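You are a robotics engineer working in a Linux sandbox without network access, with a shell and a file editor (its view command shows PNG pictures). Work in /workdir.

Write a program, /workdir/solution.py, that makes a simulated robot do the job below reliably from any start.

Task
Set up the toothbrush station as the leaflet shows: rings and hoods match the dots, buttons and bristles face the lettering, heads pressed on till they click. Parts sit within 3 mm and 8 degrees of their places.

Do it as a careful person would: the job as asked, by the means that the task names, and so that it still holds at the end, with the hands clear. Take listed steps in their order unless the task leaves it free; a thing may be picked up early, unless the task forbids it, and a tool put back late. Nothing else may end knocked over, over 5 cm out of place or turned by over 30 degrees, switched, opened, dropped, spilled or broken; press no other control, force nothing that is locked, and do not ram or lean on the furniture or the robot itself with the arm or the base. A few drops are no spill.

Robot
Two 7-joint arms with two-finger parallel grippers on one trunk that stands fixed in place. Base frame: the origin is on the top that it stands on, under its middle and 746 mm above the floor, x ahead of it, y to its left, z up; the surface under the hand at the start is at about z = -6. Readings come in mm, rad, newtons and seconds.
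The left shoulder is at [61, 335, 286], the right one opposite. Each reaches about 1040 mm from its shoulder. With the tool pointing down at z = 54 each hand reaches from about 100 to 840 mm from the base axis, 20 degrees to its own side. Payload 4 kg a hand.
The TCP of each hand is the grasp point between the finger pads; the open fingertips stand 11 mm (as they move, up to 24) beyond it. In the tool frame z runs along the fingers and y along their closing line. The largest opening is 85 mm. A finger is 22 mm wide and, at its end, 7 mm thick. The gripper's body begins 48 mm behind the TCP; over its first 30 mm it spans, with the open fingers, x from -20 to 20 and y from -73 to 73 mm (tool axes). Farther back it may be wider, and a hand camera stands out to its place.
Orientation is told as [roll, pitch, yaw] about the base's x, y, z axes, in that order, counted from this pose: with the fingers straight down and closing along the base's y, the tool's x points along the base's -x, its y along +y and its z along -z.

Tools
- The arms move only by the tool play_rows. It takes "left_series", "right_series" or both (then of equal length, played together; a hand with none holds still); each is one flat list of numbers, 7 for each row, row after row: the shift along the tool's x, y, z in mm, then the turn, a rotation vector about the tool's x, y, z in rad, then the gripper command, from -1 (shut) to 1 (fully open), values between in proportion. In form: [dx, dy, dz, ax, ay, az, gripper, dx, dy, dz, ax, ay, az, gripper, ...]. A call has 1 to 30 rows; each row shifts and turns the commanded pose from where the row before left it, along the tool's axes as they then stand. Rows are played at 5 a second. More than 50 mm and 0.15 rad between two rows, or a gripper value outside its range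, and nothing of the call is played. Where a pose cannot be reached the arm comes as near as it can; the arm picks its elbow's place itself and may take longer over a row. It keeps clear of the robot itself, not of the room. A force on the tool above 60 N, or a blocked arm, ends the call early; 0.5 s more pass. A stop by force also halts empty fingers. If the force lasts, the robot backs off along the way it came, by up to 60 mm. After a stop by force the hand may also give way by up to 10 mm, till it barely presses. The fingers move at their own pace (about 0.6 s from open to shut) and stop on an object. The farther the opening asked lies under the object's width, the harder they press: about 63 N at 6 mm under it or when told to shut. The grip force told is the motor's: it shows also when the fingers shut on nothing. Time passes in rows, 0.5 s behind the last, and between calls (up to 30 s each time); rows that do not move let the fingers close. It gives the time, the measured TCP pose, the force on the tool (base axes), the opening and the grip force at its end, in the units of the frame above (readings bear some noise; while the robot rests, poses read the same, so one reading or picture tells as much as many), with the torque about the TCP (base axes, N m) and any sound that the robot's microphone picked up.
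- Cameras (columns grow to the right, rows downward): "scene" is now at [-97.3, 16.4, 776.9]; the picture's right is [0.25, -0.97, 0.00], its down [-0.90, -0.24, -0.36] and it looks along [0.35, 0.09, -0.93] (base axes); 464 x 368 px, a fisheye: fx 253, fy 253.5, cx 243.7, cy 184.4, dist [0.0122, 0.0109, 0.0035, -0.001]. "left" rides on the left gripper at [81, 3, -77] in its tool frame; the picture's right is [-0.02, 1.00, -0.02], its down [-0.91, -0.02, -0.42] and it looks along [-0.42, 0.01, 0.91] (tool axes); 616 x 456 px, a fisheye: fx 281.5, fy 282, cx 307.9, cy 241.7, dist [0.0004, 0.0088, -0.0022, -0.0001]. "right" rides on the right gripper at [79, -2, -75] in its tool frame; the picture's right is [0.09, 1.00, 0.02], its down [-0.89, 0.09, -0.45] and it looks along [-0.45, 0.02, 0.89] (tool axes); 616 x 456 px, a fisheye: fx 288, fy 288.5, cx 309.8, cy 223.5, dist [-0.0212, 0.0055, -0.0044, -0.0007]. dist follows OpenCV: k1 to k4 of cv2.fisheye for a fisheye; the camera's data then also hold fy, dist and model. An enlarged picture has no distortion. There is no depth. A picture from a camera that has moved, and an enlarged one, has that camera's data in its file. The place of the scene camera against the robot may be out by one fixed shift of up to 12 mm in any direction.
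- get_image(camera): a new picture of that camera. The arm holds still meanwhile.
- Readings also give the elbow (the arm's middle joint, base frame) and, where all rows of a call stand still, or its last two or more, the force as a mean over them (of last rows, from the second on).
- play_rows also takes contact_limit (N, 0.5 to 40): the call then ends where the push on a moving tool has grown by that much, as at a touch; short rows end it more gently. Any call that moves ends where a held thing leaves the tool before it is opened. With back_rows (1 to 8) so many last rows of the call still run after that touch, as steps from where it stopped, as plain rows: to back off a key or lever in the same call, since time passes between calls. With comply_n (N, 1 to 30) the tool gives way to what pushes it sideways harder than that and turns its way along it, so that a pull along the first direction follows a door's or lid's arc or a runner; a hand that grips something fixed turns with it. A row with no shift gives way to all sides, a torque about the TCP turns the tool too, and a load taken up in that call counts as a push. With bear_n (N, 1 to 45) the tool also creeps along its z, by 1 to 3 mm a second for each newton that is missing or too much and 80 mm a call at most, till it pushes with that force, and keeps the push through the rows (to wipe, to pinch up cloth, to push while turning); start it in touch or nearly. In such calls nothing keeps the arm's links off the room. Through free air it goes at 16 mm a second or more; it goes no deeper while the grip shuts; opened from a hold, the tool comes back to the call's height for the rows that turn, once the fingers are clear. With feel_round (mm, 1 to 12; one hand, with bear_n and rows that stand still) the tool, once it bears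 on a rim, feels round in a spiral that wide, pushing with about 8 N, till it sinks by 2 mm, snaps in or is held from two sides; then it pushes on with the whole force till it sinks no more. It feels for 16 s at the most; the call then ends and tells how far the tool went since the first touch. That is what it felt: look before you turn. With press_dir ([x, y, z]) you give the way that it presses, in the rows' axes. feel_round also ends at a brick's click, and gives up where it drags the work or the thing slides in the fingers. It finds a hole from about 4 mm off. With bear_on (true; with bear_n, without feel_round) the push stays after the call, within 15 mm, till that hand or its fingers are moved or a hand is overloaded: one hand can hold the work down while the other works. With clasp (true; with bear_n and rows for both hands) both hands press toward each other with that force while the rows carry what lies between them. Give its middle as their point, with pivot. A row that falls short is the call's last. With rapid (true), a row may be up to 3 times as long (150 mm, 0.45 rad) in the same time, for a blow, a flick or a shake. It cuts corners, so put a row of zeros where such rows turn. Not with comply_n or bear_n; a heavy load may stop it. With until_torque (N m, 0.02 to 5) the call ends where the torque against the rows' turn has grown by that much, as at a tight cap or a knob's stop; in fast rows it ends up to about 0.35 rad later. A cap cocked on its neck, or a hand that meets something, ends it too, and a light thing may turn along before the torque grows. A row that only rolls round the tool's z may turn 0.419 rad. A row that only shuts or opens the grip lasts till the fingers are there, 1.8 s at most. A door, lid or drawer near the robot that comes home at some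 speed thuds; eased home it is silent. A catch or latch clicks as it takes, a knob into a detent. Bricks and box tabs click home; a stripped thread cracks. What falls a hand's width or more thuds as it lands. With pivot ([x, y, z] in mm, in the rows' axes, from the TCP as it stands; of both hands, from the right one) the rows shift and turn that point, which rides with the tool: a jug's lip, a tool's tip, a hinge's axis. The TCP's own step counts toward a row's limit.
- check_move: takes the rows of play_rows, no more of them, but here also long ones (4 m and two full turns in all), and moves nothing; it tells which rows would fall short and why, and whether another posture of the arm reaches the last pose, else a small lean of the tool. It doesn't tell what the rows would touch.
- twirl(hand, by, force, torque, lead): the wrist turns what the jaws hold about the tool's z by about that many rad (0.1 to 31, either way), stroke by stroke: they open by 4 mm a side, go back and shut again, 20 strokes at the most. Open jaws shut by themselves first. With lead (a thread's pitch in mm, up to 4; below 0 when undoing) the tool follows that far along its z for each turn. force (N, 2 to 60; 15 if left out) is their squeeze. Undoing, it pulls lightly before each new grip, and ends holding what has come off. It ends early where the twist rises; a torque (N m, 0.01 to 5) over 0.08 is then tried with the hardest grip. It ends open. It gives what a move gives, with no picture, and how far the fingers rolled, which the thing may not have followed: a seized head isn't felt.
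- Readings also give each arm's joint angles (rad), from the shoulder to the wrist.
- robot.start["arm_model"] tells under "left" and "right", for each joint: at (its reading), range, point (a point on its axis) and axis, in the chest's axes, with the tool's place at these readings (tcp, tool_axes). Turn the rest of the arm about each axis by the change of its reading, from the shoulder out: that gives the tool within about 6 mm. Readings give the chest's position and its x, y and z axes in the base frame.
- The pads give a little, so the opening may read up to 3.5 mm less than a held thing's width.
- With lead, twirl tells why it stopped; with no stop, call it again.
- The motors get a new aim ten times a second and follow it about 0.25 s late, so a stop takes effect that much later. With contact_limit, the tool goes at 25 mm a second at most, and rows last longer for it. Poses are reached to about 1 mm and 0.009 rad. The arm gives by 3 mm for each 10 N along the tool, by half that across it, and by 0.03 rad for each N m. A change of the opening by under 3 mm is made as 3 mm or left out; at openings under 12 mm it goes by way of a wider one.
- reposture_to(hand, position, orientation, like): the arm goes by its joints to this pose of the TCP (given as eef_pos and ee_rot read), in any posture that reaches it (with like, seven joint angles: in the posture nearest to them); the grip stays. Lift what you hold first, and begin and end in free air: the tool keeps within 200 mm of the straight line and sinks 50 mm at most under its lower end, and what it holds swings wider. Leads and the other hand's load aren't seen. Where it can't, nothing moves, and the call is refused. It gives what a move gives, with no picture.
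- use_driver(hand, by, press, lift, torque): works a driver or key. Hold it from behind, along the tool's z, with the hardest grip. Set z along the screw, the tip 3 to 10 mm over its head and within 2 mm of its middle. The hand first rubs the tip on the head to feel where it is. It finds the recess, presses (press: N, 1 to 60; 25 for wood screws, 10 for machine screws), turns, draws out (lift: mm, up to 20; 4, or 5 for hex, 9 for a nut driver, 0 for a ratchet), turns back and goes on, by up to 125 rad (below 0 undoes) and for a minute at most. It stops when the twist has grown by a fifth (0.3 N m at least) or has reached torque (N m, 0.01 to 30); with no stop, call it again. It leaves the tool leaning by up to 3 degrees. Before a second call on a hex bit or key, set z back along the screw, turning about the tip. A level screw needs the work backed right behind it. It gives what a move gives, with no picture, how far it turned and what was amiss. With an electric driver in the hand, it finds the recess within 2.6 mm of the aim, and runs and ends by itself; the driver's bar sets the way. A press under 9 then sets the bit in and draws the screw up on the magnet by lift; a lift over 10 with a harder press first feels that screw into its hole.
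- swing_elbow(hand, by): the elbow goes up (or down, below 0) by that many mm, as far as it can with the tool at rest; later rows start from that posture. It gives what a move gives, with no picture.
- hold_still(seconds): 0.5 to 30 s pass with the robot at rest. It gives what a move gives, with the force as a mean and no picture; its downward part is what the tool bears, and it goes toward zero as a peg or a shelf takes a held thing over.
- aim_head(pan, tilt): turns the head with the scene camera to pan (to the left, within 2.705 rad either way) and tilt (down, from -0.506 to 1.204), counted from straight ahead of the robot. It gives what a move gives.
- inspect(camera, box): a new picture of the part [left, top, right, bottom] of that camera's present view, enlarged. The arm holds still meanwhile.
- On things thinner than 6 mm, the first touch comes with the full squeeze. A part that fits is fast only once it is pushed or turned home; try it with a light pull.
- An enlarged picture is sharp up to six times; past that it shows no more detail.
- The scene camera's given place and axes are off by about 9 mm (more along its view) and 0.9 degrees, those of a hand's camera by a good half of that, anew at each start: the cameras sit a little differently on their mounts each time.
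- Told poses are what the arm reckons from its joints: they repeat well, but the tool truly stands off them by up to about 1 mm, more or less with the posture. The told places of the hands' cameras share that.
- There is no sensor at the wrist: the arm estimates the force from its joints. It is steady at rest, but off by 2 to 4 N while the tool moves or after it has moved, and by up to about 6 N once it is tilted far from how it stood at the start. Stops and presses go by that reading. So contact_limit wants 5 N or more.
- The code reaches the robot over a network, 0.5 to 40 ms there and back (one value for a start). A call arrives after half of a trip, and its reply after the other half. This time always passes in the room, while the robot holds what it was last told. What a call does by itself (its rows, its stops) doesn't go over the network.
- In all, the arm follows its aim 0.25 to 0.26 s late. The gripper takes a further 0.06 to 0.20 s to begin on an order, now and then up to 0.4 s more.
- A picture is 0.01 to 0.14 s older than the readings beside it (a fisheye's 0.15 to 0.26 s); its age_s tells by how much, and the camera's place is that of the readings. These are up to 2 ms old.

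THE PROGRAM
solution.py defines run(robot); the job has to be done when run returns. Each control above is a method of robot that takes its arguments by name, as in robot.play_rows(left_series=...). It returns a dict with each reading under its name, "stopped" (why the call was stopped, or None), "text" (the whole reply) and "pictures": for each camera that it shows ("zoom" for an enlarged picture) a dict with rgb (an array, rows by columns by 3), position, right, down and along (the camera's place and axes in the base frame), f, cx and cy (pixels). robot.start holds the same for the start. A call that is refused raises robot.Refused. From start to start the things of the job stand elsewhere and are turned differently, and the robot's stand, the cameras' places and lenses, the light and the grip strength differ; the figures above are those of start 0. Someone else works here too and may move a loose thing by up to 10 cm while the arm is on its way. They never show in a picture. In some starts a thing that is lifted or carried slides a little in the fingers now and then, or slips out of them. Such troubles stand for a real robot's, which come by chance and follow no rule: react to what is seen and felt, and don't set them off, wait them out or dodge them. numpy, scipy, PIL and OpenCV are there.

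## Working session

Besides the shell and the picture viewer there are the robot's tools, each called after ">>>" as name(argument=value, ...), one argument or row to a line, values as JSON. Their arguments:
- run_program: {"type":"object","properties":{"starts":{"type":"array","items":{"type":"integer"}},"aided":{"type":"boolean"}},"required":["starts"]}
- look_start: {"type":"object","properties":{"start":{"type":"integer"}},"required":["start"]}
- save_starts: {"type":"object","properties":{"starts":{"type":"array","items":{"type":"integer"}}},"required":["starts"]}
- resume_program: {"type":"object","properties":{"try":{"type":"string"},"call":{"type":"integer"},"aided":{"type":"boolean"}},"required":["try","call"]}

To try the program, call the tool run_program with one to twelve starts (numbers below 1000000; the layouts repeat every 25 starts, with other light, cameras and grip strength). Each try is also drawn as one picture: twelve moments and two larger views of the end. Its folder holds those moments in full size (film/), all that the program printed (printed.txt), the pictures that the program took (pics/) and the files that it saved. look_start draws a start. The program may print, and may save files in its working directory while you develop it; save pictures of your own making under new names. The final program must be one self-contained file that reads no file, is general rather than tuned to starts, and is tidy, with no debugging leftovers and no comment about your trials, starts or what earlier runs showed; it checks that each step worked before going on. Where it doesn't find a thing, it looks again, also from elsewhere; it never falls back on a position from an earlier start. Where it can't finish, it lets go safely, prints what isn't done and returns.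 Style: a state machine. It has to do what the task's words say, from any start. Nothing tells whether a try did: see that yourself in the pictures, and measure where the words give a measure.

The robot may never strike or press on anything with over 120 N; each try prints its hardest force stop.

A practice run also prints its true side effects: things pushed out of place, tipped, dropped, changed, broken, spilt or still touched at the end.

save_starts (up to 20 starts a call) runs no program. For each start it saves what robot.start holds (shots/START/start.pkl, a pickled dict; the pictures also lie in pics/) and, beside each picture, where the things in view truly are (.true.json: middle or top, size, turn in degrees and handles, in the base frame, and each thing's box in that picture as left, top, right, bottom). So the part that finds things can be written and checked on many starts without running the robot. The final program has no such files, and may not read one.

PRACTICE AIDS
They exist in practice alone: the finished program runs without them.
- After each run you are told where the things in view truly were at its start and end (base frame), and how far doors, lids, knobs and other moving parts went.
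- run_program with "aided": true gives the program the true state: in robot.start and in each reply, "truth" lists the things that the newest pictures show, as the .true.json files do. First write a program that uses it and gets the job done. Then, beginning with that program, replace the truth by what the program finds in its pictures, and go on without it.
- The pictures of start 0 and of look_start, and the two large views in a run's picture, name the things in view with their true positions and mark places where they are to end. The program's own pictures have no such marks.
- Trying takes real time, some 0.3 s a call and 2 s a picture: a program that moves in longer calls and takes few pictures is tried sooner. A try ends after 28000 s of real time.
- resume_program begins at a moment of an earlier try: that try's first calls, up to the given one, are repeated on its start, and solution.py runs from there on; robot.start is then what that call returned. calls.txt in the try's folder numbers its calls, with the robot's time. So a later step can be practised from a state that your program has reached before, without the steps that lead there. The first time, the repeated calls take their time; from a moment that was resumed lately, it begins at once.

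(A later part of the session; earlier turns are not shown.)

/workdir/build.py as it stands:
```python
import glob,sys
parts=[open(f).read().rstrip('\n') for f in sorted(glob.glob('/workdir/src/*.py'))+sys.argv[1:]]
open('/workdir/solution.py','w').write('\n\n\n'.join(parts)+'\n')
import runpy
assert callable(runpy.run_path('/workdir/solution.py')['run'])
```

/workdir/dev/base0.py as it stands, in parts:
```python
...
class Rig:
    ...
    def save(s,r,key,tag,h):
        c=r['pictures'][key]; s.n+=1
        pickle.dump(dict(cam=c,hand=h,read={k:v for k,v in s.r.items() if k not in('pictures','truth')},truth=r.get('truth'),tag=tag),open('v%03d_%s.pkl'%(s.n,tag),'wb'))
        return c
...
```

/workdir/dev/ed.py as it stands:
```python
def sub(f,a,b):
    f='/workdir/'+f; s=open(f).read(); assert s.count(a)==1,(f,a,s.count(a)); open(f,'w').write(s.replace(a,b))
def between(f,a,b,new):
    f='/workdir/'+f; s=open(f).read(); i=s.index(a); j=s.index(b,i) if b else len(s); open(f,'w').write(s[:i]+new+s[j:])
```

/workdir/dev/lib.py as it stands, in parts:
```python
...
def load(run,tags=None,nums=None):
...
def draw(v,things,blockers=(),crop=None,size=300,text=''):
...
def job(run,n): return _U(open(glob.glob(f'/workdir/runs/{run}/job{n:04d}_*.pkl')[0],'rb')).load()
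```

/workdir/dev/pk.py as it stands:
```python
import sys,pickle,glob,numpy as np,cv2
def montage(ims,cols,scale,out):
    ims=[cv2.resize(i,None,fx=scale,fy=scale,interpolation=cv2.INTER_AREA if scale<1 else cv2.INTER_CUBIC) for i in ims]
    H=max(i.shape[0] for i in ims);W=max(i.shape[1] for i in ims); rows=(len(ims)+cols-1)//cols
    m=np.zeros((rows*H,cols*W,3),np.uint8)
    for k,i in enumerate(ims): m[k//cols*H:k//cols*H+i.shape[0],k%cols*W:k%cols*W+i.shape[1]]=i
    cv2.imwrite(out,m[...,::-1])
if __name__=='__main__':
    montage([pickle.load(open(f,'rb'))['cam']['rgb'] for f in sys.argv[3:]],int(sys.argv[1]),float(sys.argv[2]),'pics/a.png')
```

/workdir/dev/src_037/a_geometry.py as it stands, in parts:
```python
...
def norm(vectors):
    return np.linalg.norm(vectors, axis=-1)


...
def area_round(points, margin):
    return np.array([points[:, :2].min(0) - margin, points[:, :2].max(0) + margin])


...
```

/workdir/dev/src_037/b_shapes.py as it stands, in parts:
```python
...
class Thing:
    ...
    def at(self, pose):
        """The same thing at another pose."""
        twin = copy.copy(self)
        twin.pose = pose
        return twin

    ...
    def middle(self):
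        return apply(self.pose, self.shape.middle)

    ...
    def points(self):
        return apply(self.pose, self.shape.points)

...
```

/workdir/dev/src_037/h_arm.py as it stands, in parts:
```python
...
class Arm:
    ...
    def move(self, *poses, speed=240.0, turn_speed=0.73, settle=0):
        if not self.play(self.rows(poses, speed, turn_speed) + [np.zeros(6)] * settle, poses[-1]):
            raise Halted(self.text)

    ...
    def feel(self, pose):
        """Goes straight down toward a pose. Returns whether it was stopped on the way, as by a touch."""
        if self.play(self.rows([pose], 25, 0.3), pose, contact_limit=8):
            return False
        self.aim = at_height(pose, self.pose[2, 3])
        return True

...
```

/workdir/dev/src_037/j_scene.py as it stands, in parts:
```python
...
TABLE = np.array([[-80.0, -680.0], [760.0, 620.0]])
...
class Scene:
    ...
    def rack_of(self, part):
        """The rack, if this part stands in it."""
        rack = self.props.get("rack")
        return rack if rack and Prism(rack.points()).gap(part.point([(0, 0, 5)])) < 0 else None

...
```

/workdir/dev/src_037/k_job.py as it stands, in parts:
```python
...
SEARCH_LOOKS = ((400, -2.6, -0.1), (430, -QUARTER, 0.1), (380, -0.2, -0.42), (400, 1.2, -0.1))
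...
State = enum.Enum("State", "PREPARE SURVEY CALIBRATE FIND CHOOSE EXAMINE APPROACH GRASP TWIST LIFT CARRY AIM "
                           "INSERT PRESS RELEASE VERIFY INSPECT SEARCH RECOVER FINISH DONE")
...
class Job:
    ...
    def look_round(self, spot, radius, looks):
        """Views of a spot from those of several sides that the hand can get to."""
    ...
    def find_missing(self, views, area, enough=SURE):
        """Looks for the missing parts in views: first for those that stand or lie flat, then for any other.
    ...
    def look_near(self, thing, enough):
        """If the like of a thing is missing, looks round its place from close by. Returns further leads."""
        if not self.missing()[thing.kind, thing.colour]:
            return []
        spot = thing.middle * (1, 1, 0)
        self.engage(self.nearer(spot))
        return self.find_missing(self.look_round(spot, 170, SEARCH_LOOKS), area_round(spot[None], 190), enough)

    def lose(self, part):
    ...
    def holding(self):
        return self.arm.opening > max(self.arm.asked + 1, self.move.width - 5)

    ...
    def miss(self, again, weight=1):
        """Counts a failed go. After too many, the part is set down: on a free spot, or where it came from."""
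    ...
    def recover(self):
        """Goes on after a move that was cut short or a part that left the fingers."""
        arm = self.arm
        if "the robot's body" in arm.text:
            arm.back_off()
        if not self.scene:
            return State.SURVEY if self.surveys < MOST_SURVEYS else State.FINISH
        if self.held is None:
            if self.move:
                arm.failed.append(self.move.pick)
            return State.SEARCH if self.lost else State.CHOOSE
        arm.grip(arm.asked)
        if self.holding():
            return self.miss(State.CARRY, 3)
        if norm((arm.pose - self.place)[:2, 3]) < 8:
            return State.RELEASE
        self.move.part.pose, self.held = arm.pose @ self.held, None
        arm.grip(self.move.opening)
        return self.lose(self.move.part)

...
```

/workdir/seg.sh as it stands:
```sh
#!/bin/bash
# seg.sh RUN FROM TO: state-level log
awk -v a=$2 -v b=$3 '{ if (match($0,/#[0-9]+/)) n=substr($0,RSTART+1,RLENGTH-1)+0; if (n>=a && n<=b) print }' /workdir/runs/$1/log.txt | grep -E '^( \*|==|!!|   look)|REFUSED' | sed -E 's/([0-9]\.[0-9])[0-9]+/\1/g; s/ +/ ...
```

```bash
cd /workdir/dev && python - <<'E'
from ed import *
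sub('src/k_job.py','''        if self.holding():
            return self.miss(State.CARRY, 3)
        if norm(''','''        if self.holding() and not self.scene.rack_of(self.move.part.at(arm.pose @ self.held)):
            return self.miss(State.CARRY, 3)
        if self.holding():
            self.seat, self.goal = None, self.origin
            arm.failed.append(self.move.pick)
            arm.feel(self.place)
        if norm(''')
sub('src/k_job.py','''        return self.find_missing(self.look_round(spot, 170, SEARCH_LOOKS), area_round(spot[None], 190), enough)
''','''        area = np.clip(area_round(spot[None], 190), *TABLE)
        return self.find_missing(self.look_round(spot, 170, SEARCH_LOOKS), area, enough)
''')
E
sed -n '/def recover/,/def finish/p' ../src/k_job.py; sed -n '/def survey/,/def choose/p' ../src/k_job.py
```

```text
    def recover(self):
        """Goes on after a move that was cut short or a part that left the fingers."""
        arm = self.arm
        if "the robot's body" in arm.text:
            arm.back_off()
        if not self.scene:
            return State.SURVEY if self.surveys < MOST_SURVEYS else State.FINISH
        if self.held is None:
            if self.move:
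                arm.failed.append(self.move.pick)
            return State.SEARCH if self.lost else State.CHOOSE
        arm.grip(arm.asked)
        if self.holding() and not self.scene.rack_of(self.move.part.at(arm.pose @ self.held)):
            return self.miss(State.CARRY, 3)
        if self.holding():
            self.seat, self.goal = None, self.origin
            arm.failed.append(self.move.pick)
            arm.feel(self.place)
        if norm((arm.pose - self.place)[:2, 3]) < 8:
            return State.RELEASE
        self.move.part.pose, self.held = arm.pose @ self.held, None
        arm.grip(self.move.opening)
        return self.lose(self.move.part)

    def finish(self):
    def survey(self):
        """Both hands look over the table, each time from somewhat different places."""
        swerve = 0.15 * ((self.surveys + 1) // 2) * (-1) ** self.surveys
        self.surveys += 1
        self.views = []
        for arm in self.arms:
            self.engage(arm)
            self.park(arm)
            arm.asked = FULL_OPENING
            for x, y, azimuth in LOOKOUTS:
                spot = np.array([x, arm.side * y, 0.0])
                pose = arm.viewpoint(spot, 440, arm.side * azimuth + swerve, -0.42)
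                arm.move(*arm.arc(pose), pose, settle=2)
                self.views.append(arm.look(ball(spot, 400)))
                self.views += [arm.look(tile + corners((-150, 150), (-150, 150), [0])) for tile in TILES if arm.faces(tile)]
        return State.FIND if self.scene else State.CALIBRATE

    def calibrate(self):
        """Finds the station. Its dots, seen from all round, show how the hands' cameras sit."""
        again = State.SURVEY if self.surveys < MOST_SURVEYS else State.FINISH
        options = list(filter(None, (find_station(view, STATION_TOP - 5) for view in self.views)))
        if not options:
            return again
        station = max(options, key=lambda one: sum(not apart(one.pose, other.pose, 20, 0.1) for other in options))
        for arm in self.arms[::-1]:
            self.engage(arm)
            self.views += self.look_round(station.point(DOTS.mean(0)), 115, CLOSE_LOOKS)
        for reach in (20, 5):
            sightings = read_dots(self.views, station, reach)
            if len({(view.camera, index) for view, index, *_ in sightings}) < len(self.arms) * len(DOTS):
                return again
            station, misfit = fit_cameras(sightings, station)
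        if misfit > 2:
            return again
        balance(self.views, station)
        self.scene = Scene(station, [arm.shoulder for arm in self.arms])
        self.seats = seats_for(dot_colours(sightings))
        return State.FIND

    def find(self):
        """Finds the props and the parts in the survey's views."""
        self.park(self.arm)
        self.scene.find_leaflet(self.views)
        self.scene.find_board(self.views)
        views, self.views = self.views, []
        for lead in self.find_missing(views, TABLE):
            self.look_near(lead, LIKELY)
        return State.CHOOSE

    def choose(self):
```

```bash
cd /workdir && python build.py dev/hook.py && rm -f log.txt && rm -rf dev/src_038 && cp -r src dev/src_038
```

```text
(no output)
```

>>> run_program(
  starts=[10,11,12,13,14],
)

```text
start 10: the program ran to its end; ended at 2427 s after 1413 calls; force stops 2, the hardest at 62 N; side effects: none; picture: runs/038_start10/film.png
truly, at the start (base frame, mm): toothbrush handle middle [186.0, 301.0, 85.0], turned -118.0 degrees; red ring middle [453.0, -119.0, -1.0], turned 167.0 degrees; red hood middle [435.0, -411.0, 10.0], turned -40.0 degrees; toothbrush handle middle [189.0, 243.0, 85.0], turned -98.0 degrees; yellow ring middle [486.0, -411.0, -1.0], turned -61.0 degrees; yellow hood middle [235.0, -379.0, 10.0], turned 175.0 degrees; toothbrush handle middle [193.0, 184.0, 85.0], turned -164.0 degrees; green ring middle [432.0, -228.0, -1.0], turned 98.0 degrees; green hood middle [197.0, -54.0, 10.0], turned 149.0 degrees; toothbrush handle middle [196.0, 126.0, 85.0], turned -146.0 degrees; blue ring middle [646.0, -267.0, -1.0], turned -27.0 degrees; blue hood middle [227.0, -198.0, 10.0], turned 30.0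 degrees; rinsing beaker middle [393.0, 287.0, 35.0], turned 75.0 degrees; rinsing beaker middle [566.0, 293.0, 35.0], turned 67.0 degrees; floss tray middle [498.0, -312.0, 12.0], turned -86.0 degrees; sand timer middle [258.0, 342.0, 32.0], turned 130.0 degrees
truly, at the end (base frame, mm): toothbrush handle middle [390.0, 380.0, 78.0], turned 150.0 degrees; red ring middle [390.0, 379.0, 132.0], turned 155.0 degrees; red hood middle [487.0, -458.0, 10.0], turned -30.0 degrees; toothbrush handle middle [367.0, 5.0, 91.0], turned -92.0 degrees; yellow ring middle [367.0, 5.0, 145.0], turned -4.0 degrees; yellow hood middle [363.0, 6.0, 219.0], turned -91.0 degrees; toothbrush handle middle [366.0, -48.0, 91.0], turned -91.0 degrees; green ring middle [366.0, -48.0, 145.0], turned 127.0 degrees; green hood middle [362.0, -48.0, 219.0], turned 89.0 degrees; toothbrush handle middle [365.0, -99.0, 91.0], turned -91.0 degrees; blue ring middle [365.0, -99.0, 145.0], turned 13.0 degrees; blue hood middle [361.0, -100.0, 219.0], turned 89.0 degrees; rinsing beaker middle [335.0, -160.0, 48.0], turned 20.0 degrees; rinsing beaker middle [340.0, 120.0, 48.0], turned -54.0 degrees; floss tray middle [300.0, 12.0, 25.0], turned 89.0 degrees; sand timer middle [297.0, -94.0, 44.0], turned 69.0 degrees
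Not in place: handle, red ring, head, red hood

start 11: the program ran to its end; ended at 1279 s after 836 calls; force stops 0; side effects: none; picture: runs/038_start11/film.png
truly, at the start (base frame, mm): toothbrush handle middle [227.0, 442.0, 84.0], turned 140.0 degrees; red ring middle [412.0, -193.0, 1.0], turned -65.0 degrees; red hood middle [237.0, -490.0, 11.0], turned -89.0 degrees; toothbrush handle middle [220.0, 386.0, 83.0], turned 4.0 degrees; yellow ring middle [12.0, -209.0, 1.0], turned -45.0 degrees; yellow hood middle [484.0, -288.0, 11.0], turned -169.0 degrees; toothbrush handle middle [213.0, 331.0, 83.0], turned 74.0 degrees; green ring middle [158.0, -159.0, 1.0], turned -41.0 degrees; green hood middle [507.0, -244.0, 11.0], turned 117.0 degrees; toothbrush handle middle [207.0, 275.0, 86.0], turned 115.0 degrees; blue ring middle [65.0, -120.0, 1.0], turned 45.0 degrees; blue hood middle [182.0, -425.0, 11.0], turned 78.0 degrees; rinsing beaker middle [139.0, 195.0, 36.0], turned 26.0 degrees; rinsing beaker middle [420.0, 440.0, 36.0], turned 86.0 degrees; floss tray middle [465.0, -374.0, 14.0], turned -160.0 degrees; sand timer middle [146.0, 383.0, 33.0], turned -62.0 degrees
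truly, at the end (base frame, mm): toothbrush handle middle [313.0, -16.0, 89.0], turned -83.0 degrees; red ring middle [303.0, 85.0, 141.0], turned -72.0 degrees; red hood middle [299.0, 85.0, 212.0], turned 96.0 degrees; toothbrush handle middle [319.0, -64.0, 89.0], turned -85.0 degrees; yellow ring middle [309.0, 35.0, 141.0], turned 111.0 degrees; yellow hood middle [305.0, 35.0, 212.0], turned -84.0 degrees; toothbrush handle middle [309.0, 35.0, 89.0], turned -85.0 degrees; green ring middle [313.0, -15.0, 141.0], turned -20.0 degrees; green hood middle [309.0, -16.0, 212.0], turned -84.0 degrees; toothbrush handle middle [303.0, 85.0, 89.0], turned -82.0 degrees; blue ring middle [319.0, -64.0, 141.0], turned -9.0 degrees; blue hood middle [314.0, -65.0, 212.0], turned -84.0 degrees; rinsing beaker middle [269.0, 142.0, 48.0], turned 3.0 degrees; rinsing beaker middle [297.0, -128.0, 48.0], turned 2.0 degrees; floss tray middle [244.0, 33.0, 26.0], turned -84.0 degrees; sand timer middle [254.0, -69.0, 45.0], turned 66.0 degrees
The toothbrush station is set up.

start 12: the program ran to its end; ended at 1821 s after 1109 calls; force stops 0; side effects: none; picture: runs/038_start12/film.png
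truly, at the start (base frame, mm): toothbrush handle middle [230.0, 492.0, 83.0], turned 90.0 degrees; red ring middle [568.0, -167.0, -2.0], turned 98.0 degrees; red hood middle [165.0, 16.0, 8.0], turned 50.0 degrees; toothbrush handle middle [250.0, 437.0, 83.0], turned 55.0 degrees; yellow ring middle [223.0, -312.0, -2.0], turned -38.0 degrees; yellow hood middle [488.0, -165.0, 8.0], turned 105.0 degrees; toothbrush handle middle [270.0, 383.0, 83.0], turned -63.0 degrees; green ring middle [176.0, -321.0, -2.0], turned -63.0 degrees; green hood middle [175.0, -222.0, 8.0], turned -167.0 degrees; toothbrush handle middle [290.0, 328.0, 83.0], turned 53.0 degrees; blue ring middle [409.0, 43.0, -2.0], turned 127.0 degrees; blue hood middle [155.0, -64.0, 8.0], turned -99.0 degrees; rinsing beaker middle [406.0, 374.0, 34.0], turned 20.0 degrees; rinsing beaker middle [503.0, 476.0, 34.0], turned 159.0 degrees; floss tray middle [518.0, -253.0, 11.0], turned -60.0 degrees; sand timer middle [137.0, 430.0, 31.0], turned -119.0 degrees
truly, at the end (base frame, mm): toothbrush handle middle [329.0, 103.0, 89.0], turned -94.0 degrees; red ring middle [333.0, 155.0, 143.0], turned 130.0 degrees; red hood middle [328.0, 156.0, 217.0], turned 86.0 degrees; toothbrush handle middle [333.0, 155.0, 89.0], turned -94.0 degrees; yellow ring middle [329.0, 103.0, 143.0], turned -73.0 degrees; yellow hood middle [325.0, 104.0, 217.0], turned 86.0 degrees; toothbrush handle middle [326.0, 52.0, 89.0], turned -96.0 degrees; green ring middle [326.0, 52.0, 143.0], turned -143.0 degrees; green hood middle [322.0, 52.0, 217.0], turned -94.0 degrees; toothbrush handle middle [321.0, 0.0, 89.0], turned -94.0 degrees; blue ring middle [321.0, 0.0, 143.0], turned 137.0 degrees; blue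 hood middle [317.0, -1.0, 217.0], turned -94.0 degrees; rinsing beaker middle [289.0, -59.0, 46.0], turned -44.0 degrees; rinsing beaker middle [308.0, 220.0, 46.0], turned 126.0 degrees; floss tray middle [262.0, 113.0, 23.0], turned 86.0 degrees; sand timer middle [255.0, 8.0, 43.0], turned -80.0 degrees
The toothbrush station is set up.

start 13: the program ran to its end; ended at 1495 s after 918 calls; force stops 0; side effects: none; picture: runs/038_start13/film.png
truly, at the start (base frame, mm): toothbrush handle middle [466.0, 468.0, 79.0], turned -59.0 degrees; red ring middle [148.0, -80.0, 0.0], turned -38.0 degrees; red hood middle [287.0, -80.0, 10.0], turned -102.0 degrees; toothbrush handle middle [428.0, 432.0, 78.0], turned -13.0 degrees; yellow ring middle [308.0, -282.0, 6.0], turned -36.0 degrees; yellow hood middle [153.0, -328.0, 10.0], turned 121.0 degrees; toothbrush handle middle [389.0, 395.0, 78.0], turned -130.0 degrees; green ring middle [307.0, -426.0, 0.0], turned 114.0 degrees; green hood middle [331.0, -343.0, 10.0], turned 10.0 degrees; toothbrush handle middle [350.0, 358.0, 78.0], turned 57.0 degrees; blue ring middle [224.0, -320.0, 6.0], turned -15.0 degrees; blue hood middle [130.0, -200.0, 10.0], turned -68.0 degrees; rinsing beaker middle [672.0, 426.0, 33.0], turned 106.0 degrees; rinsing beaker middle [553.0, 433.0, 33.0], turned 73.0 degrees; floss tray middle [421.0, -232.0, 12.0], turned 96.0 degrees; sand timer middle [352.0, 549.0, 30.0], turned 163.0 degrees
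truly, at the end (base frame, mm): toothbrush handle middle [385.0, 182.0, 84.0], turned -108.0 degrees; red ring middle [385.0, 182.0, 133.0], turned -26.0 degrees; red hood middle [381.0, 183.0, 201.0], turned 72.0 degrees; toothbrush handle middle [370.0, 137.0, 84.0], turned -108.0 degrees; yellow ring middle [370.0, 137.0, 133.0], turned 9.0 degrees; yellow hood middle [366.0, 139.0, 201.0], turned -108.0 degrees; toothbrush handle middle [355.0, 91.0, 84.0], turned -108.0 degrees; green ring middle [355.0, 91.0, 133.0], turned -129.0 degrees; green hood middle [352.0, 93.0, 201.0], turned 72.0 degrees; toothbrush handle middle [340.0, 47.0, 84.0], turned -108.0 degrees; blue ring middle [340.0, 47.0, 133.0], turned -107.0 degrees; blue hood middle [335.0, 48.0, 201.0], turned 72.0 degrees; rinsing beaker middle [378.0, 245.0, 45.0], turned 73.0 degrees; rinsing beaker middle [298.0, 1.0, 45.0], turned -55.0 degrees; floss tray middle [313.0, 162.0, 24.0], turned 72.0 degrees; sand timer middle [282.0, 69.0, 42.0], turned 85.0 degrees
The toothbrush station is set up.

start 14: the program ran to its end; ended at 2035 s after 1251 calls; force stops 0; side effects: none; picture: runs/038_start14/film.png
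truly, at the start (base frame, mm): toothbrush handle middle [258.0, 431.0, 80.0], turned -34.0 degrees; red ring middle [256.0, -403.0, 2.0], turned -67.0 degrees; red hood middle [423.0, -205.0, 22.0], turned 78.0 degrees; toothbrush handle middle [280.0, 382.0, 80.0], turned 0.0 degrees; yellow ring middle [225.0, -21.0, 2.0], turned 36.0 degrees; yellow hood middle [442.0, -67.0, 11.0], turned -123.0 degrees; toothbrush handle middle [303.0, 334.0, 80.0], turned 23.0 degrees; green ring middle [163.0, -261.0, 2.0], turned -104.0 degrees; green hood middle [409.0, 46.0, 11.0], turned -88.0 degrees; toothbrush handle middle [325.0, 285.0, 80.0], turned 18.0 degrees; blue ring middle [214.0, -98.0, 2.0], turned 93.0 degrees; blue hood middle [561.0, -167.0, 11.0], turned -73.0 degrees; rinsing beaker middle [355.0, 521.0, 35.0], turned -46.0 degrees; rinsing beaker middle [431.0, 342.0, 35.0], turned -160.0 degrees; floss tray middle [550.0, -269.0, 14.0], turned -109.0 degrees; sand timer middle [452.0, 450.0, 32.0], turned -109.0 degrees
truly, at the end (base frame, mm): toothbrush handle middle [342.0, 31.0, 86.0], turned -81.0 degrees; red ring middle [329.0, 125.0, 136.0], turned 79.0 degrees; red hood middle [325.0, 126.0, 204.0], turned 98.0 degrees; toothbrush handle middle [329.0, 126.0, 86.0], turned -82.0 degrees; yellow ring middle [335.0, 79.0, 136.0], turned 58.0 degrees; yellow hood middle [332.0, 79.0, 204.0], turned -82.0 degrees; toothbrush handle middle [336.0, 79.0, 86.0], turned -83.0 degrees; green ring middle [342.0, 31.0, 136.0], turned 156.0 degrees; green hood middle [409.0, 46.0, 11.0], turned -88.0 degrees; toothbrush handle middle [349.0, -16.0, 86.0], turned -83.0 degrees; blue ring middle [349.0, -16.0, 136.0], turned 115.0 degrees; blue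 hood middle [345.0, -16.0, 205.0], turned 98.0 degrees; rinsing beaker middle [295.0, 179.0, 46.0], turned -115.0 degrees; rinsing beaker middle [331.0, -78.0, 46.0], turned 13.0 degrees; floss tray middle [274.0, 74.0, 25.0], turned -82.0 degrees; sand timer middle [287.0, -22.0, 43.0], turned -174.0 degrees
Not in place: green hood
```

```bash
cd /workdir && python rep.py 038 3000
```

```text
## 038_start10
approach>SEARCH#558; found head (379 -242 3 | -55/86); DET#670 beaker r8; DET#690 head r38; verify>INSPECT#781; insert>AIM#862x15; BAD head[-0 0 0] -7/0; approach>CHOOSE#1081; DET#1155 handle l32; verify>SEARCH#1173; found handle (490 654 6 | -86/90); EXC examine #1218 Halted ['stops so far: 1, the hardest at 60 N', 'stopped in row 10 (left hand): the force on the tool passed its; choose>SEARCH#1218; EXC search #1220 Halted ['the left forearm leant on something, up to 47 N', 'hardest press of base, trunk or arm so far: 37 N', 's; choose>SURVEY#1220; REACH survey#1223 the arm would meet the robot's body; found handle (483 642 17 | -85/92); EXC examine #1317 Halted ['hardest press of base, trunk or arm so far: 37 N', 'stops so far: 3, the hardest at 62 N', 'stopped in ; DET#1317 handle l34; EXC approach #1318 Halted ['the left forearm leant on something, up to 48 N', 'hardest press of base, trunk or arm so far: 37 N', ; DET#1318 handle l36; EXC approach #1319 Halted ['the left forearm leant on something, up to 28 N', 'hardest press of base, trunk or arm so far: 37 N', ; DET#1319 handle l36; EXC approach #1320 Halted ['the left forearm leant on something, up to 62 N', 'hardest press of base, trunk or arm so far: 40 N', ; DET#1320 handle l37; EXC approach #1321 Halted ['the left forearm leant on something, up to 29 N', 'hardest press of base, trunk or arm so far: 40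 N', ; DET#1321 handle l38; EXC approach #1322 Halted ['the left forearm leant on something, up to 37 N', 'hardest press of base, trunk or arm so far: 40 N', ; DET#1322 handle l39; EXC approach #1323 Halted ['the left forearm leant on something, up to 39 N', 'hardest press of base, trunk or arm so far: 40 N', ; EXC approach #1324 Halted ['the left forearm leant on something, up to 38 N', 'hardest press of base, trunk or arm so far: 40 N', ; EXC approach #1325 Halted ['the left forearm leant on something, up to 54 N', 'hardest press of base, trunk or arm so far: 40 N', ; EXC approach #1326 Halted ['the left forearm leant on something, up to 55 N', 'hardest press of base, trunk or arm so far: 40 N', ; EXC approach #1327 Halted ['the left forearm leant on something, up to 51 N', 'hardest press of base, trunk or arm so far: 40 N', ; insert>AIM#1345x2; BAD head[ 1 -0 24] 1/1; inspect>SEARCH#1373; found head (520 -63 3 | -19/92); missing ring red []; search>SURVEY#1406; REACH survey#1409 the arm would meet the robot's body; wall 2489 cpu 435
## 038_start11
choose>SEARCH#120; found timer (146 383 -3 | 0/0); choose>SEARCH#130; found timer (145 382 -3 | 0/0); DET#449 handle l20; wall 1263 cpu 151
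## 038_start12
choose>SEARCH#119; found timer (136 430 -6 | 0/0); choose>SEARCH#133; found timer (136 430 -6 | 0/0); DET#592 timer l33; verify>SEARCH#609; found timer (164 149 -6 | 0/0); wall 1681 cpu 151
## 038_start13
approach>SEARCH#146; found beaker (553 374 -3 | 0/0); grasp>SEARCH#465; found yellow ring (305 -282 4 | 52/41); DET#521 blue ring r32; grasp>SEARCH#532; found blue ring (219 -312 6 | 166/90); DET#548 blue ring r39
SLIP carry#578; found blue ring (216 -47 -3 | 0/0); approach>SEARCH#626; found head (282 -181 14 | -97/92); DET#748 head r44; DET#766 head r28; wall 1446 cpu 179
## 038_start14
SLIP lift#129; found tray (551 -268 -3 | 70/0); verify>INSPECT#211
SLIP carry#546; found handle (423 84 -3 | -38/0); BAD handle[ 1 -0 -0] -4/0
SLIP carry#944; found head (392 81 4 | 117/92); DET#994 head l48; DET#1016 head r29; grasp>SEARCH#1026; found head (207 -144 4 | 83/94); DET#1042 head r23; grasp>SEARCH#1053; found head (207 -148 3 | -97/86); DET#1069 head l21; grasp>SEARCH#1081; found head (208 -152 4 | -71/92); DET#1099 head r35; insert>AIM#1207; choose>SEARCH#1221; found green hood (409 45 -3 | 91/0); choose>SEARCH#1235; found green hood (408 45 -3 | 92/0); wall 1764 cpu 221
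```

```bash
cd /workdir && python -c "
from PIL import Image
im=Image.open('runs/038_start10/film.png'); print(im.size)
w,h=im.size
im.resize((1200,int(h*1200/w))).save('/tmp/a.png')"
```

```text
(1280, 1000)
```

View /tmp/a.png

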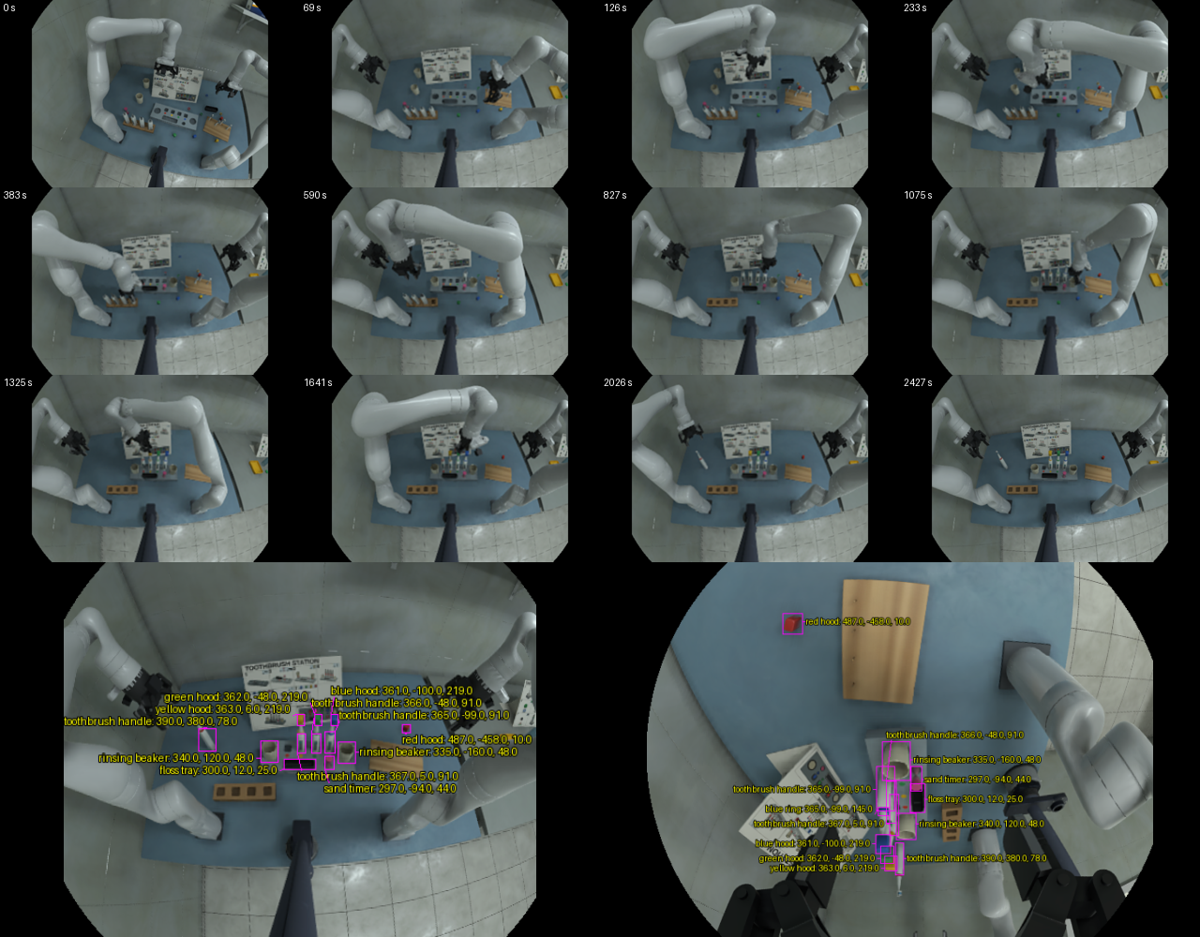

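```bash
cd /workdir && ./seg.sh 038_start10 540 1175 135 | grep -v "track.*True" | sed -E 's/^(#[0-9]+ )(#[0-9]+ )+/\1/' | cut -c1-140
```

```text
#541  * aim red ring foot [0.1 0.8 0.0] rot [-0.0 -0.7 0. ] [0.9 0.5] goal [-0.3 -0.6 0.0]
 * insert red ring [ 1.0 0.3 -0.0] RELEASE clicks 0
#550  * inspect blue ring OK [-0.5 0.4 0. ] -0.0° lean 0.0° [0.8 0.8] 
 * inspect green ring OK [-1.0 0.0 0. ] 0.0° lean 0.0° [0.8 0.9] 
 * inspect yellow ring OK [-0.5 0.2 0. ] -0.0° lean 0.0° [0.8 0.8] 
 * inspect red ring OK [-0.3 -0.2 0. ] -0.0° lean 0.0° [0.9 0.9] 
== #554 head right cost 7.9 tilt 0.0 0.0 w 12.0 26 grasp [-0. 0. 78.9] (401.4 -298.6 4.4 | -93.9° lean 0.0°) cpu 0.3
#558 !! approach -> SEARCH #558 head ['head']
#561 !! found head (379.2 -242.9 3.2 | -55.9° lean 86.0°) 
== #573 head right cost 8.1 tilt 0.0 0.0 w 12.0 26 grasp [-0. 0. 78.9] (367.1 -358.4 4.4 | -84.3° lean 0.0°) cpu 0.2
#587  * aim head foot [-0.2 0.2 -0.1 ] rot [ 0.5 -0.0 -0.4] [0.8 0.7 ] goal [-0.1 -0.0 -0. ]
 * insert head [ 0.5 0.4 16.9] PRESS clicks 0
 * press head [ 0.1 -0.2 0.1] RELEASE clicks 1
== #608 head right cost 8.9 tilt 0.0 0.0 w 12.0 26 grasp [-0. 0. 78.9] (390.1 -403.7 4.5 | -59.2° lean 0.0°) cpu 0.2
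#620  * aim head foot [ 0.1 0.5 -0.2] rot [ 0.4 0.2 -0.0] [0.8 0.7] goal [-0.2 -0.3 -0.0]
 * insert head [ 0.3 -0.2 14.6] PRESS clicks 0
 * press head [0.2 0.0 0.4] RELEASE clicks 1
== #638 head right cost 9.4 tilt 0.0 0.0 w 12.0 26 grasp [-0. 0. 78.9] (356.3 -467.2 4.4 | -139.5° lean 0.0°) cpu 0.1
#650  * aim head foot [ 1. 0.3 -0.0] rot [ 0.5 0.3 -0.3] [0.8 0.7] goal [-0.0 -0.7 -0.0]
 * insert head [ 0.4 0.3 16.7] PRESS clicks 0
 * press head [ 0.0 -0.1 0.1] RELEASE clicks 1
== #670 beaker DETOUR !! right cost 8.1 tilt 0.0 0.0 w 55.8 70 grasp [ 0. 0. 77.7] (334.4 -161.9 6.8 | -61.2° lean 0.0°) cpu 1.9
#684  * aim beaker foot [-1.3 0.7 0.5 ] rot [ 0.1 -0.3 0. ] [0.8 0.6] goal [0. 0. 0.]
 * insert beaker [-0.5 0.4 -0.9] RELEASE clicks 0
== #690 head DETOUR !! right cost 38.9 tilt 0.2 0.2 w 13.9 32 grasp [-2.1 19.4 28.5] (379.2 -242.9 3.2 | -55.9° lean 86.0°) cpu 9.2
#704  * aim head foot [-0.6 2.5 2.0] rot [-0.5 -4.4 1.6] [0.7 0.6] goal [0. 0. 0.]
 * insert head [ 0.0 0.3 -1.6] RELEASE clicks 0
== #710 beaker right cost 8.1 tilt 0.0 0.0 w 55.8 70 grasp [ 0. 0. 77.7] (149.4 20.8 -6.2 | 75.0° lean 0.1°) cpu 0.5
#724  * aim beaker foot [ 0.7 0.9 -0.2] rot [-0.0 0.2 -0. ] [0.7 0.7] goal [-0.2 1.1 -0.1]
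 * insert beaker [ 0.0 -0.1 -0.6] RELEASE clicks 0
#734  * inspect beaker OK [0.2 0.7 0. ] -0.0° lean 0.0° [0.8 0.8] 
 * inspect head OK [-1.3 0.4 0. ] -2.0° lean 0.0° [0.8 0.9] 
 * inspect head OK [-0.8 0.0 0. ] 3.8° lean 0.0° [0.7 0.9] 
 * inspect head OK [-1.0 -0.2 0. ] 3.5° lean 0.0° [0.7 0.8] 
== #738 head left cost 13.9 tilt 0.8 0.6 w 12.0 26 grasp [-0. 9.9 76.3] (486.0 -381.4 3.1 | 179.7° lean 86.0°) cpu 0.0
#753  * aim head foot [ 0.2 -0.0 -0.3] rot [-0.1 0.6 0.7 ] [0.8 0.7] goal [-0.6 -0.1 0.0]
 * insert head [-0.6 -0.5 17.4 ] PRESS clicks 0
 * press head [-1.4 -0.9 0.5 ] RELEASE clicks 0
!! verify -> INSPECT #781 head []
#785  * inspect head OK [-1.0 -0.4 0. ] 5.1° lean 0.0° [0.7 0.8] 
== #788 blue hood left cost 9.0 tilt 0.0 0.0 w 23.5 37 grasp [ 0. 0. 30.7] (227.9 -199.0 -5.7 | 29.6° lean 0.0°) cpu 0.1
#802  * aim blue hood foot [-0.3 -0.4 0.0] rot [ 0.1 0.3 -0.1] [0.9 0.1] goal [0.7 0.1 0.0]
 * insert blue hood [ 0.3 -0.0 -0.7] RELEASE clicks 0
== #808 green hood right cost 8.3 tilt 0.0 0.0 w 20.1 34 grasp [-0. 0. 30.8] (197.1 -53.9 -5.7 | 149.3° lean 0.0°) cpu 0.1
#823  * aim green hood foot [-0.2 0.6 -0.2] rot [ 0.1 0.3 -0.1] [0.8 0.3 ] goal [ 0.6 -0.7 0.0]
 * insert green hood [-0.3 0.4 -0.4] RELEASE clicks 0
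== #829 yellow hood right cost 11.8 tilt 0.5 0.5 w 23.5 37 grasp [ 6.2 0. 29.1] (236.1 -380.0 -5.0 | 174.6° lean 0.0°) cpu 0.0
#841  * aim yellow hood foot [-0.0 0.9 0.1] rot [-0.2 0.0 0.1] [0.8 0.1] goal [ 0.8 -0.5 0.0]
 * insert yellow hood [-0.0 0.0 -0.5] RELEASE clicks 0
== #847 red hood right cost 10.4 tilt 0.0 0.0 w 23.5 37 grasp [ 0. 0. 30.7] (436.3 -410.8 -5.6 | 140.6° lean 0.0°) cpu 0.1
#859  * aim red hood foot [-0.7 0.8 -0.1 ] rot [-0.0 0.1 -0.0] [0.8 0.1] goal [0.6 0.0 0.0]
 * insert red hood [-0.6 -0.2 26.9] AIM clicks 0
!! insert -> AIM #862 red hood []
#864  * aim red hood foot [0.4 0.0 0.1] rot [0.0 0.0 0.0] [0.8 0.1] goal [0.9 0.2 0.0]
 * insert red hood [-0.8 -0.0 26.8 ] AIM clicks 0
!! insert -> AIM #867 red hood []
#869  * aim red hood foot [ 0.0 -0.2 0.1] rot [ 0.1 -0.2 -0.0] [0.8 0.1] goal [1.2 1.8 0.0]
 * insert red hood [-0.4 -0.4 26.5] AIM clicks 0
!! insert -> AIM #872 red hood []
#874  * aim red hood foot [-0.0 0.4 -0.0] rot [0. 0.2 0.0] [0.8 0.1] goal [ 1.2 -1.2 0.0]
 * insert red hood [-0.4 -0.2 26.7] AIM clicks 0
!! insert -> AIM #877 red hood []
#879  * aim red hood foot [-0.0 -0.3 0.0] rot [ 0.0 -0.0 -0.0] [0.8 0.1] goal [0.9 3.2 0.0]
 * insert red hood [-0.7 -0.4 26.8] AIM clicks 0
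!! insert -> AIM #882 red hood []
#884  * aim red hood foot [-0.2 0.0 -0.0] rot [-0.1 0.1 0.0] [0.8 0.1] goal [ 1.1 -2.6 0.0]
 * insert red hood [-0.2 -0.6 26.5 ] CARRY clicks 0
#891  * aim red hood foot [0.2 0.0 0.0] rot [ 0.0 0.0 -0.4] [0.9 0.2] goal [ 126.6 -517.0 -210.1]
 * insert red hood [-0.6 -0.8 0.2] RELEASE clicks 0
#900  * inspect head OK [-1.2 -0. 0. ] 3.0° lean 0.0° [0.7 0.9] 
 * inspect blue hood OK [ 1.4 -1.5 0. ] -5.0° lean 0.0° [0.7 0.7] 
 * inspect green hood OK [1.3 0.3 0. ] 2.4° lean 0.0° [0.7 0.8] 
 * inspect yellow hood OK [1.4 0.8 0. ] 2.3° lean 0.0° [0.7 0.6] 
== #904 red hood right cost 10.6 tilt 0.0 0.0 w 20.1 34 grasp [-0. 0. 30.8] (490.0 -460.9 -5.6 | -29.9° lean 0.0°) cpu 0.0
#918  * aim red hood foot [ 0.7 0.6 -0.0] rot [ 0.1 0.7 -0.1] [0.8 0.1] goal [ 1.5 -1.0 0.0]
 * insert red hood [ 0.6 0.0 26.5] AIM clicks 0
!! insert -> AIM #921 red hood []
#923  * aim red hood foot [-0.2 -0.0 -0.1] rot [0.1 0.3 0.0] [0.8 0.1] goal [ 1.3 -1.1 0.0]
 * insert red hood [ 0.8 0.2 26.8] AIM clicks 0
!! insert -> AIM #926 red hood []
#928  * aim red hood foot [0.2 0.3 0.0] rot [ 0.0 0.0 -0.0] [0.9 0.2] goal [ 3. -1.3 0.0]
 * insert red hood [ 0.6 0.1 26.7] AIM clicks 0
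!! insert -> AIM #931 red hood []
#933  * aim red hood foot [-0.0 0.0 -0.1] rot [0.0 0.2 0.0] [0.8 0.2] goal [-0.1 -1.1 0.0]
 * insert red hood [ 0.4 -0.1 26.9 ] AIM clicks 0
!! insert -> AIM #936 red hood []
#938  * aim red hood foot [-0.0 0.2 -0.0] rot [-0.0 0.0 0.0] [0.9 0.2] goal [ 4.4 -1.5 0.0]
 * insert red hood [ 0.6 -0.3 26.9] AIM clicks 0
!! insert -> AIM #941 red hood []
#943  * aim red hood foot [ 0.1 -0.4 -0.0] rot [ 0.1 0.0 -0.0] [0.8 0.1] goal [-1.7 -0.9 0.0]
 * insert red hood [ 0.8 -0.7 26.8] CARRY clicks 0
#950  * aim red hood foot [-0.1 -0.0 0.2] rot [ 0.0 -0.6 -0.2] [0.8 0.2] goal [ 126.9 -517.4 -210.1]
 * insert red hood [ 0.7 -0.3 0.3] RELEASE clicks 0
#959  * inspect head OK [-1.2 0.2 0. ] -5.4° lean 0.0° [0.7 0.9] 
== #963 red hood right cost 10.6 tilt 0.0 0.0 w 20.1 34 grasp [-0. 0. 30.8] (490.9 -459.8 -5.7 | -89.7° lean 0.0°) cpu 0.1
#978  * aim red hood foot [-0.2 0.6 -0. ] rot [ 0.2 0.0 -0.4] [0.9 0.3 ] goal [0.1 0.1 0.0]
 * insert red hood [ 0.1 0.9 26.1] AIM clicks 0
!! insert -> AIM #981 red hood []
#983  * aim red hood foot [-0.3 0.2 -0.0] rot [ 0.1 0.0 -0.1] [0.9 0.2] goal [0.1 0.0 0.0]
 * insert red hood [ 0.5 0.4 26.2] AIM clicks 0
!! insert -> AIM #986 red hood []
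#988  * aim red hood foot [ 0.1 -0.0 -0. ] rot [ 0.1 0.1 -0.0] [0.9 0.3] goal [-1.4 0.1 0.0]
 * insert red hood [ 0.4 1.4 26.2] AIM clicks 0
!! insert -> AIM #991 red hood []
#993  * aim red hood foot [-0.0 -0.3 -0.1] rot [0.0 0.2 0.1] [0.8 0.2] goal [ 1.7 -0.1 0.0]
 * insert red hood [ 0.6 0.8 26.4] AIM clicks 0
!! insert -> AIM #996 red hood []
#998  * aim red hood foot [0.0 0.0 0.1] rot [ 0.0 -0.2 -0.0] [0.9 0.3] goal [-2.8 0.0 0.0]
 * insert red hood [ 0.4 0.3 26.1] AIM clicks 0
!! insert -> AIM #1001 red hood []
#1003  * aim red hood foot [-0.1 0.1 -0.0] rot [-0.0 0.0 0.0] [0.9 0.3] goal [ 3.6 -0.1 0.0]
 * insert red hood [ 0.7 -0.0 29.0] CARRY clicks 0
#1011  * aim red hood foot [0.3 0. 3.6] rot [-0.3 0.8 0.0] [0.8 0.2] goal [ 126.9 -518.1 -210.1]
 * insert red hood [ 1.0 -0.9 -0.4] RELEASE clicks 0
#1020  * inspect head BAD !! [-0.8 0.8 0.3] -7.5° lean 0.1° [0.7 0.9] 
#1030  * examine [('(370.5 57.4 7.5 | -84.1° lean 1.3°)', '')] rack (194.4 211.2 -5.7 | 92.5° lean 0.0°)
== #1054 handle left cost 14.9 tilt 0.8 0.8 w 30.2 45 grasp [ -9.0 -0. 118.2] (370.5 57.4 7.5 | -84.1° lean 1.3°) cpu 0.6
 * insert handle [ 0.2 -0.2 0.5] RELEASE clicks 0
#1072  * inspect handle OK [-0.2 0.7 -0. ] 0.5° lean 0.0° [0.8 0.8] 
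== #1075 head left cost 7.4 tilt 0.0 0.0 w 12.0 26 grasp [-0. 0. 78.9] (367.1 57.4 150.4 | -98.7° lean 0.1°) cpu 0.1
!! approach -> CHOOSE #1081 head []
== #1081 head right cost 8.1 tilt 0.0 0.0 w 12.0 26 grasp [-0. 0. 78.9] (368.1 58.1 150.4 | 81.7° lean 0.2°) cpu 0.1
#1096  * aim head foot [-0.1 0.3 -0.1] rot [ 0.5 0.6 -0.1] [0.8 0.7] goal [-0.6 0.2 0.0]
 * insert head [0.2 0.0 0.1] PRESS clicks 0
 * press head [ 0.1 -0.3 0.0] RELEASE clicks 0
#1122  * inspect head OK [-0.4 0.3 0. ] 1.8° lean 0.0° [0.8 0.9] 
#1131  * examine [('(366.7 56.7 6.8 | 94.7° lean 0.1°)', '')] rack (194.4 211.2 -5.7 | 92.5° lean 0.0°)
== #1155 handle DETOUR !! left cost 32.0 tilt 0.5 0.5 w 29.4 43 grasp [ 6.0 -0. 135.1] (366.7 56.7 6.8 | 94.7° lean 0.1°) cpu 8.9
#1168  * aim handle foot [0. 0. 0.] rot [0. 0. 0.] [0.4 0.4] goal [0. 0. 0.]
 * insert handle [ 1.4 -1.0 -0.2] RELEASE clicks 0
#1173  * track handle False [0. 0. 0.] 0.0° [0.4 0.5] 
!! verify -> SEARCH #1173 handle ['handle']
```

```bash
cd /workdir && ./seg.sh 038_start10 738 790 135 | head -20; cd dev && cat > t33.py <<'E'
from lib import *
from PIL import Image
run='038_start10'
j=job(run,738); p=j.move.part
ims=[]
for v in load(run,['APPROACH'],range(738,750)): ims.append(draw(v,[p],crop=p.points(),text=str(v.number)))
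j=job(run,754); p=j.move.part
for v in load(run,['AIM'],range(750,756)): ims.append(draw(v,[p],crop=p.points(),text=str(v.number)))
j=job(run,788); p=[s.part for s in j.seats if s.kind=='head'][0]
p=max([s.part for s in j.seats if s.kind=='head'],key=lambda q:q.middle[1])
for v in load(run,None,range(775,790))+load(run,None,range(897,901)): ims.append(draw(v,[p],crop=p.points(),text=str(v.number)))
while len(ims)%4: ims.append(ims[0]*0)
Image.fromarray(np.vstack([np.hstack(ims[i:i+4]) for i in range(0,len(ims),4)])).save('/tmp/a.png')
E
python t33.py
```

```text
#738  * inspect beaker OK [0.2 0.7 0. ] -0.0° lean 0.0° [0.8 0.8] 
 * inspect head OK [-1.3 0.4 0. ] -2.0° lean 0.0° [0.8 0.9] 
 * inspect head OK [-0.8 0.0 0. ] 3.8° lean 0.0° [0.7 0.9] 
 * inspect head OK [-1.0 -0.2 0. ] 3.5° lean 0.0° [0.7 0.8] 
== #738 head left cost 13.9 tilt 0.8 0.6 w 12.0 26 grasp [-0. 9.9 76.3] (486.0 -381.4 3.1 | 179.7° lean 86.0°) cpu 0.0
#743  * track head True [ 1.0 1.9 -0.0] 0.3° [0.9 0.8] 
#745  * track head True [-0.3 0.2 0.0] -0.2° [0.9 0.9 ] 
#753 #754  * aim head foot [ 0.2 -0.0 -0.3] rot [-0.1 0.6 0.7 ] [0.8 0.7] goal [-0.6 -0.1 0.0]
 * insert head [-0.6 -0.5 17.4 ] PRESS clicks 0
 * press head [-1.4 -0.9 0.5 ] RELEASE clicks 0
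#781  * track head True [ 0.8 -0.5 0.0] 9.2° [0.8 0.8] 
!! verify -> INSPECT #781 head []
#785 #788  * inspect head OK [-1.0 -0.4 0. ] 5.1° lean 0.0° [0.7 0.8] 
== #788 blue hood left cost 9.0 tilt 0.0 0.0 w 23.5 37 grasp [ 0. 0. 30.7] (227.9 -199.0 -5.7 | 29.6° lean 0.0°) cpu 0.1/workdir/dev/lib.py:37: RuntimeWarning: divide by zero encountered in scalar divide
  def gain(im): return np.clip(im*(200/np.percentile(im,99)),0,255).astype(np.uint8)
/workdir/dev/lib.py:37: RuntimeWarning: invalid value encountered in multiply
  def gain(im): return np.clip(im*(200/np.percentile(im,99)),0,255).astype(np.uint8)
/workdir/dev/lib.py:37: RuntimeWarning: invalid value encountered in cast
  def gain(im): return np.clip(im*(200/np.percentile(im,99)),0,255).astype(np.uint8)
```

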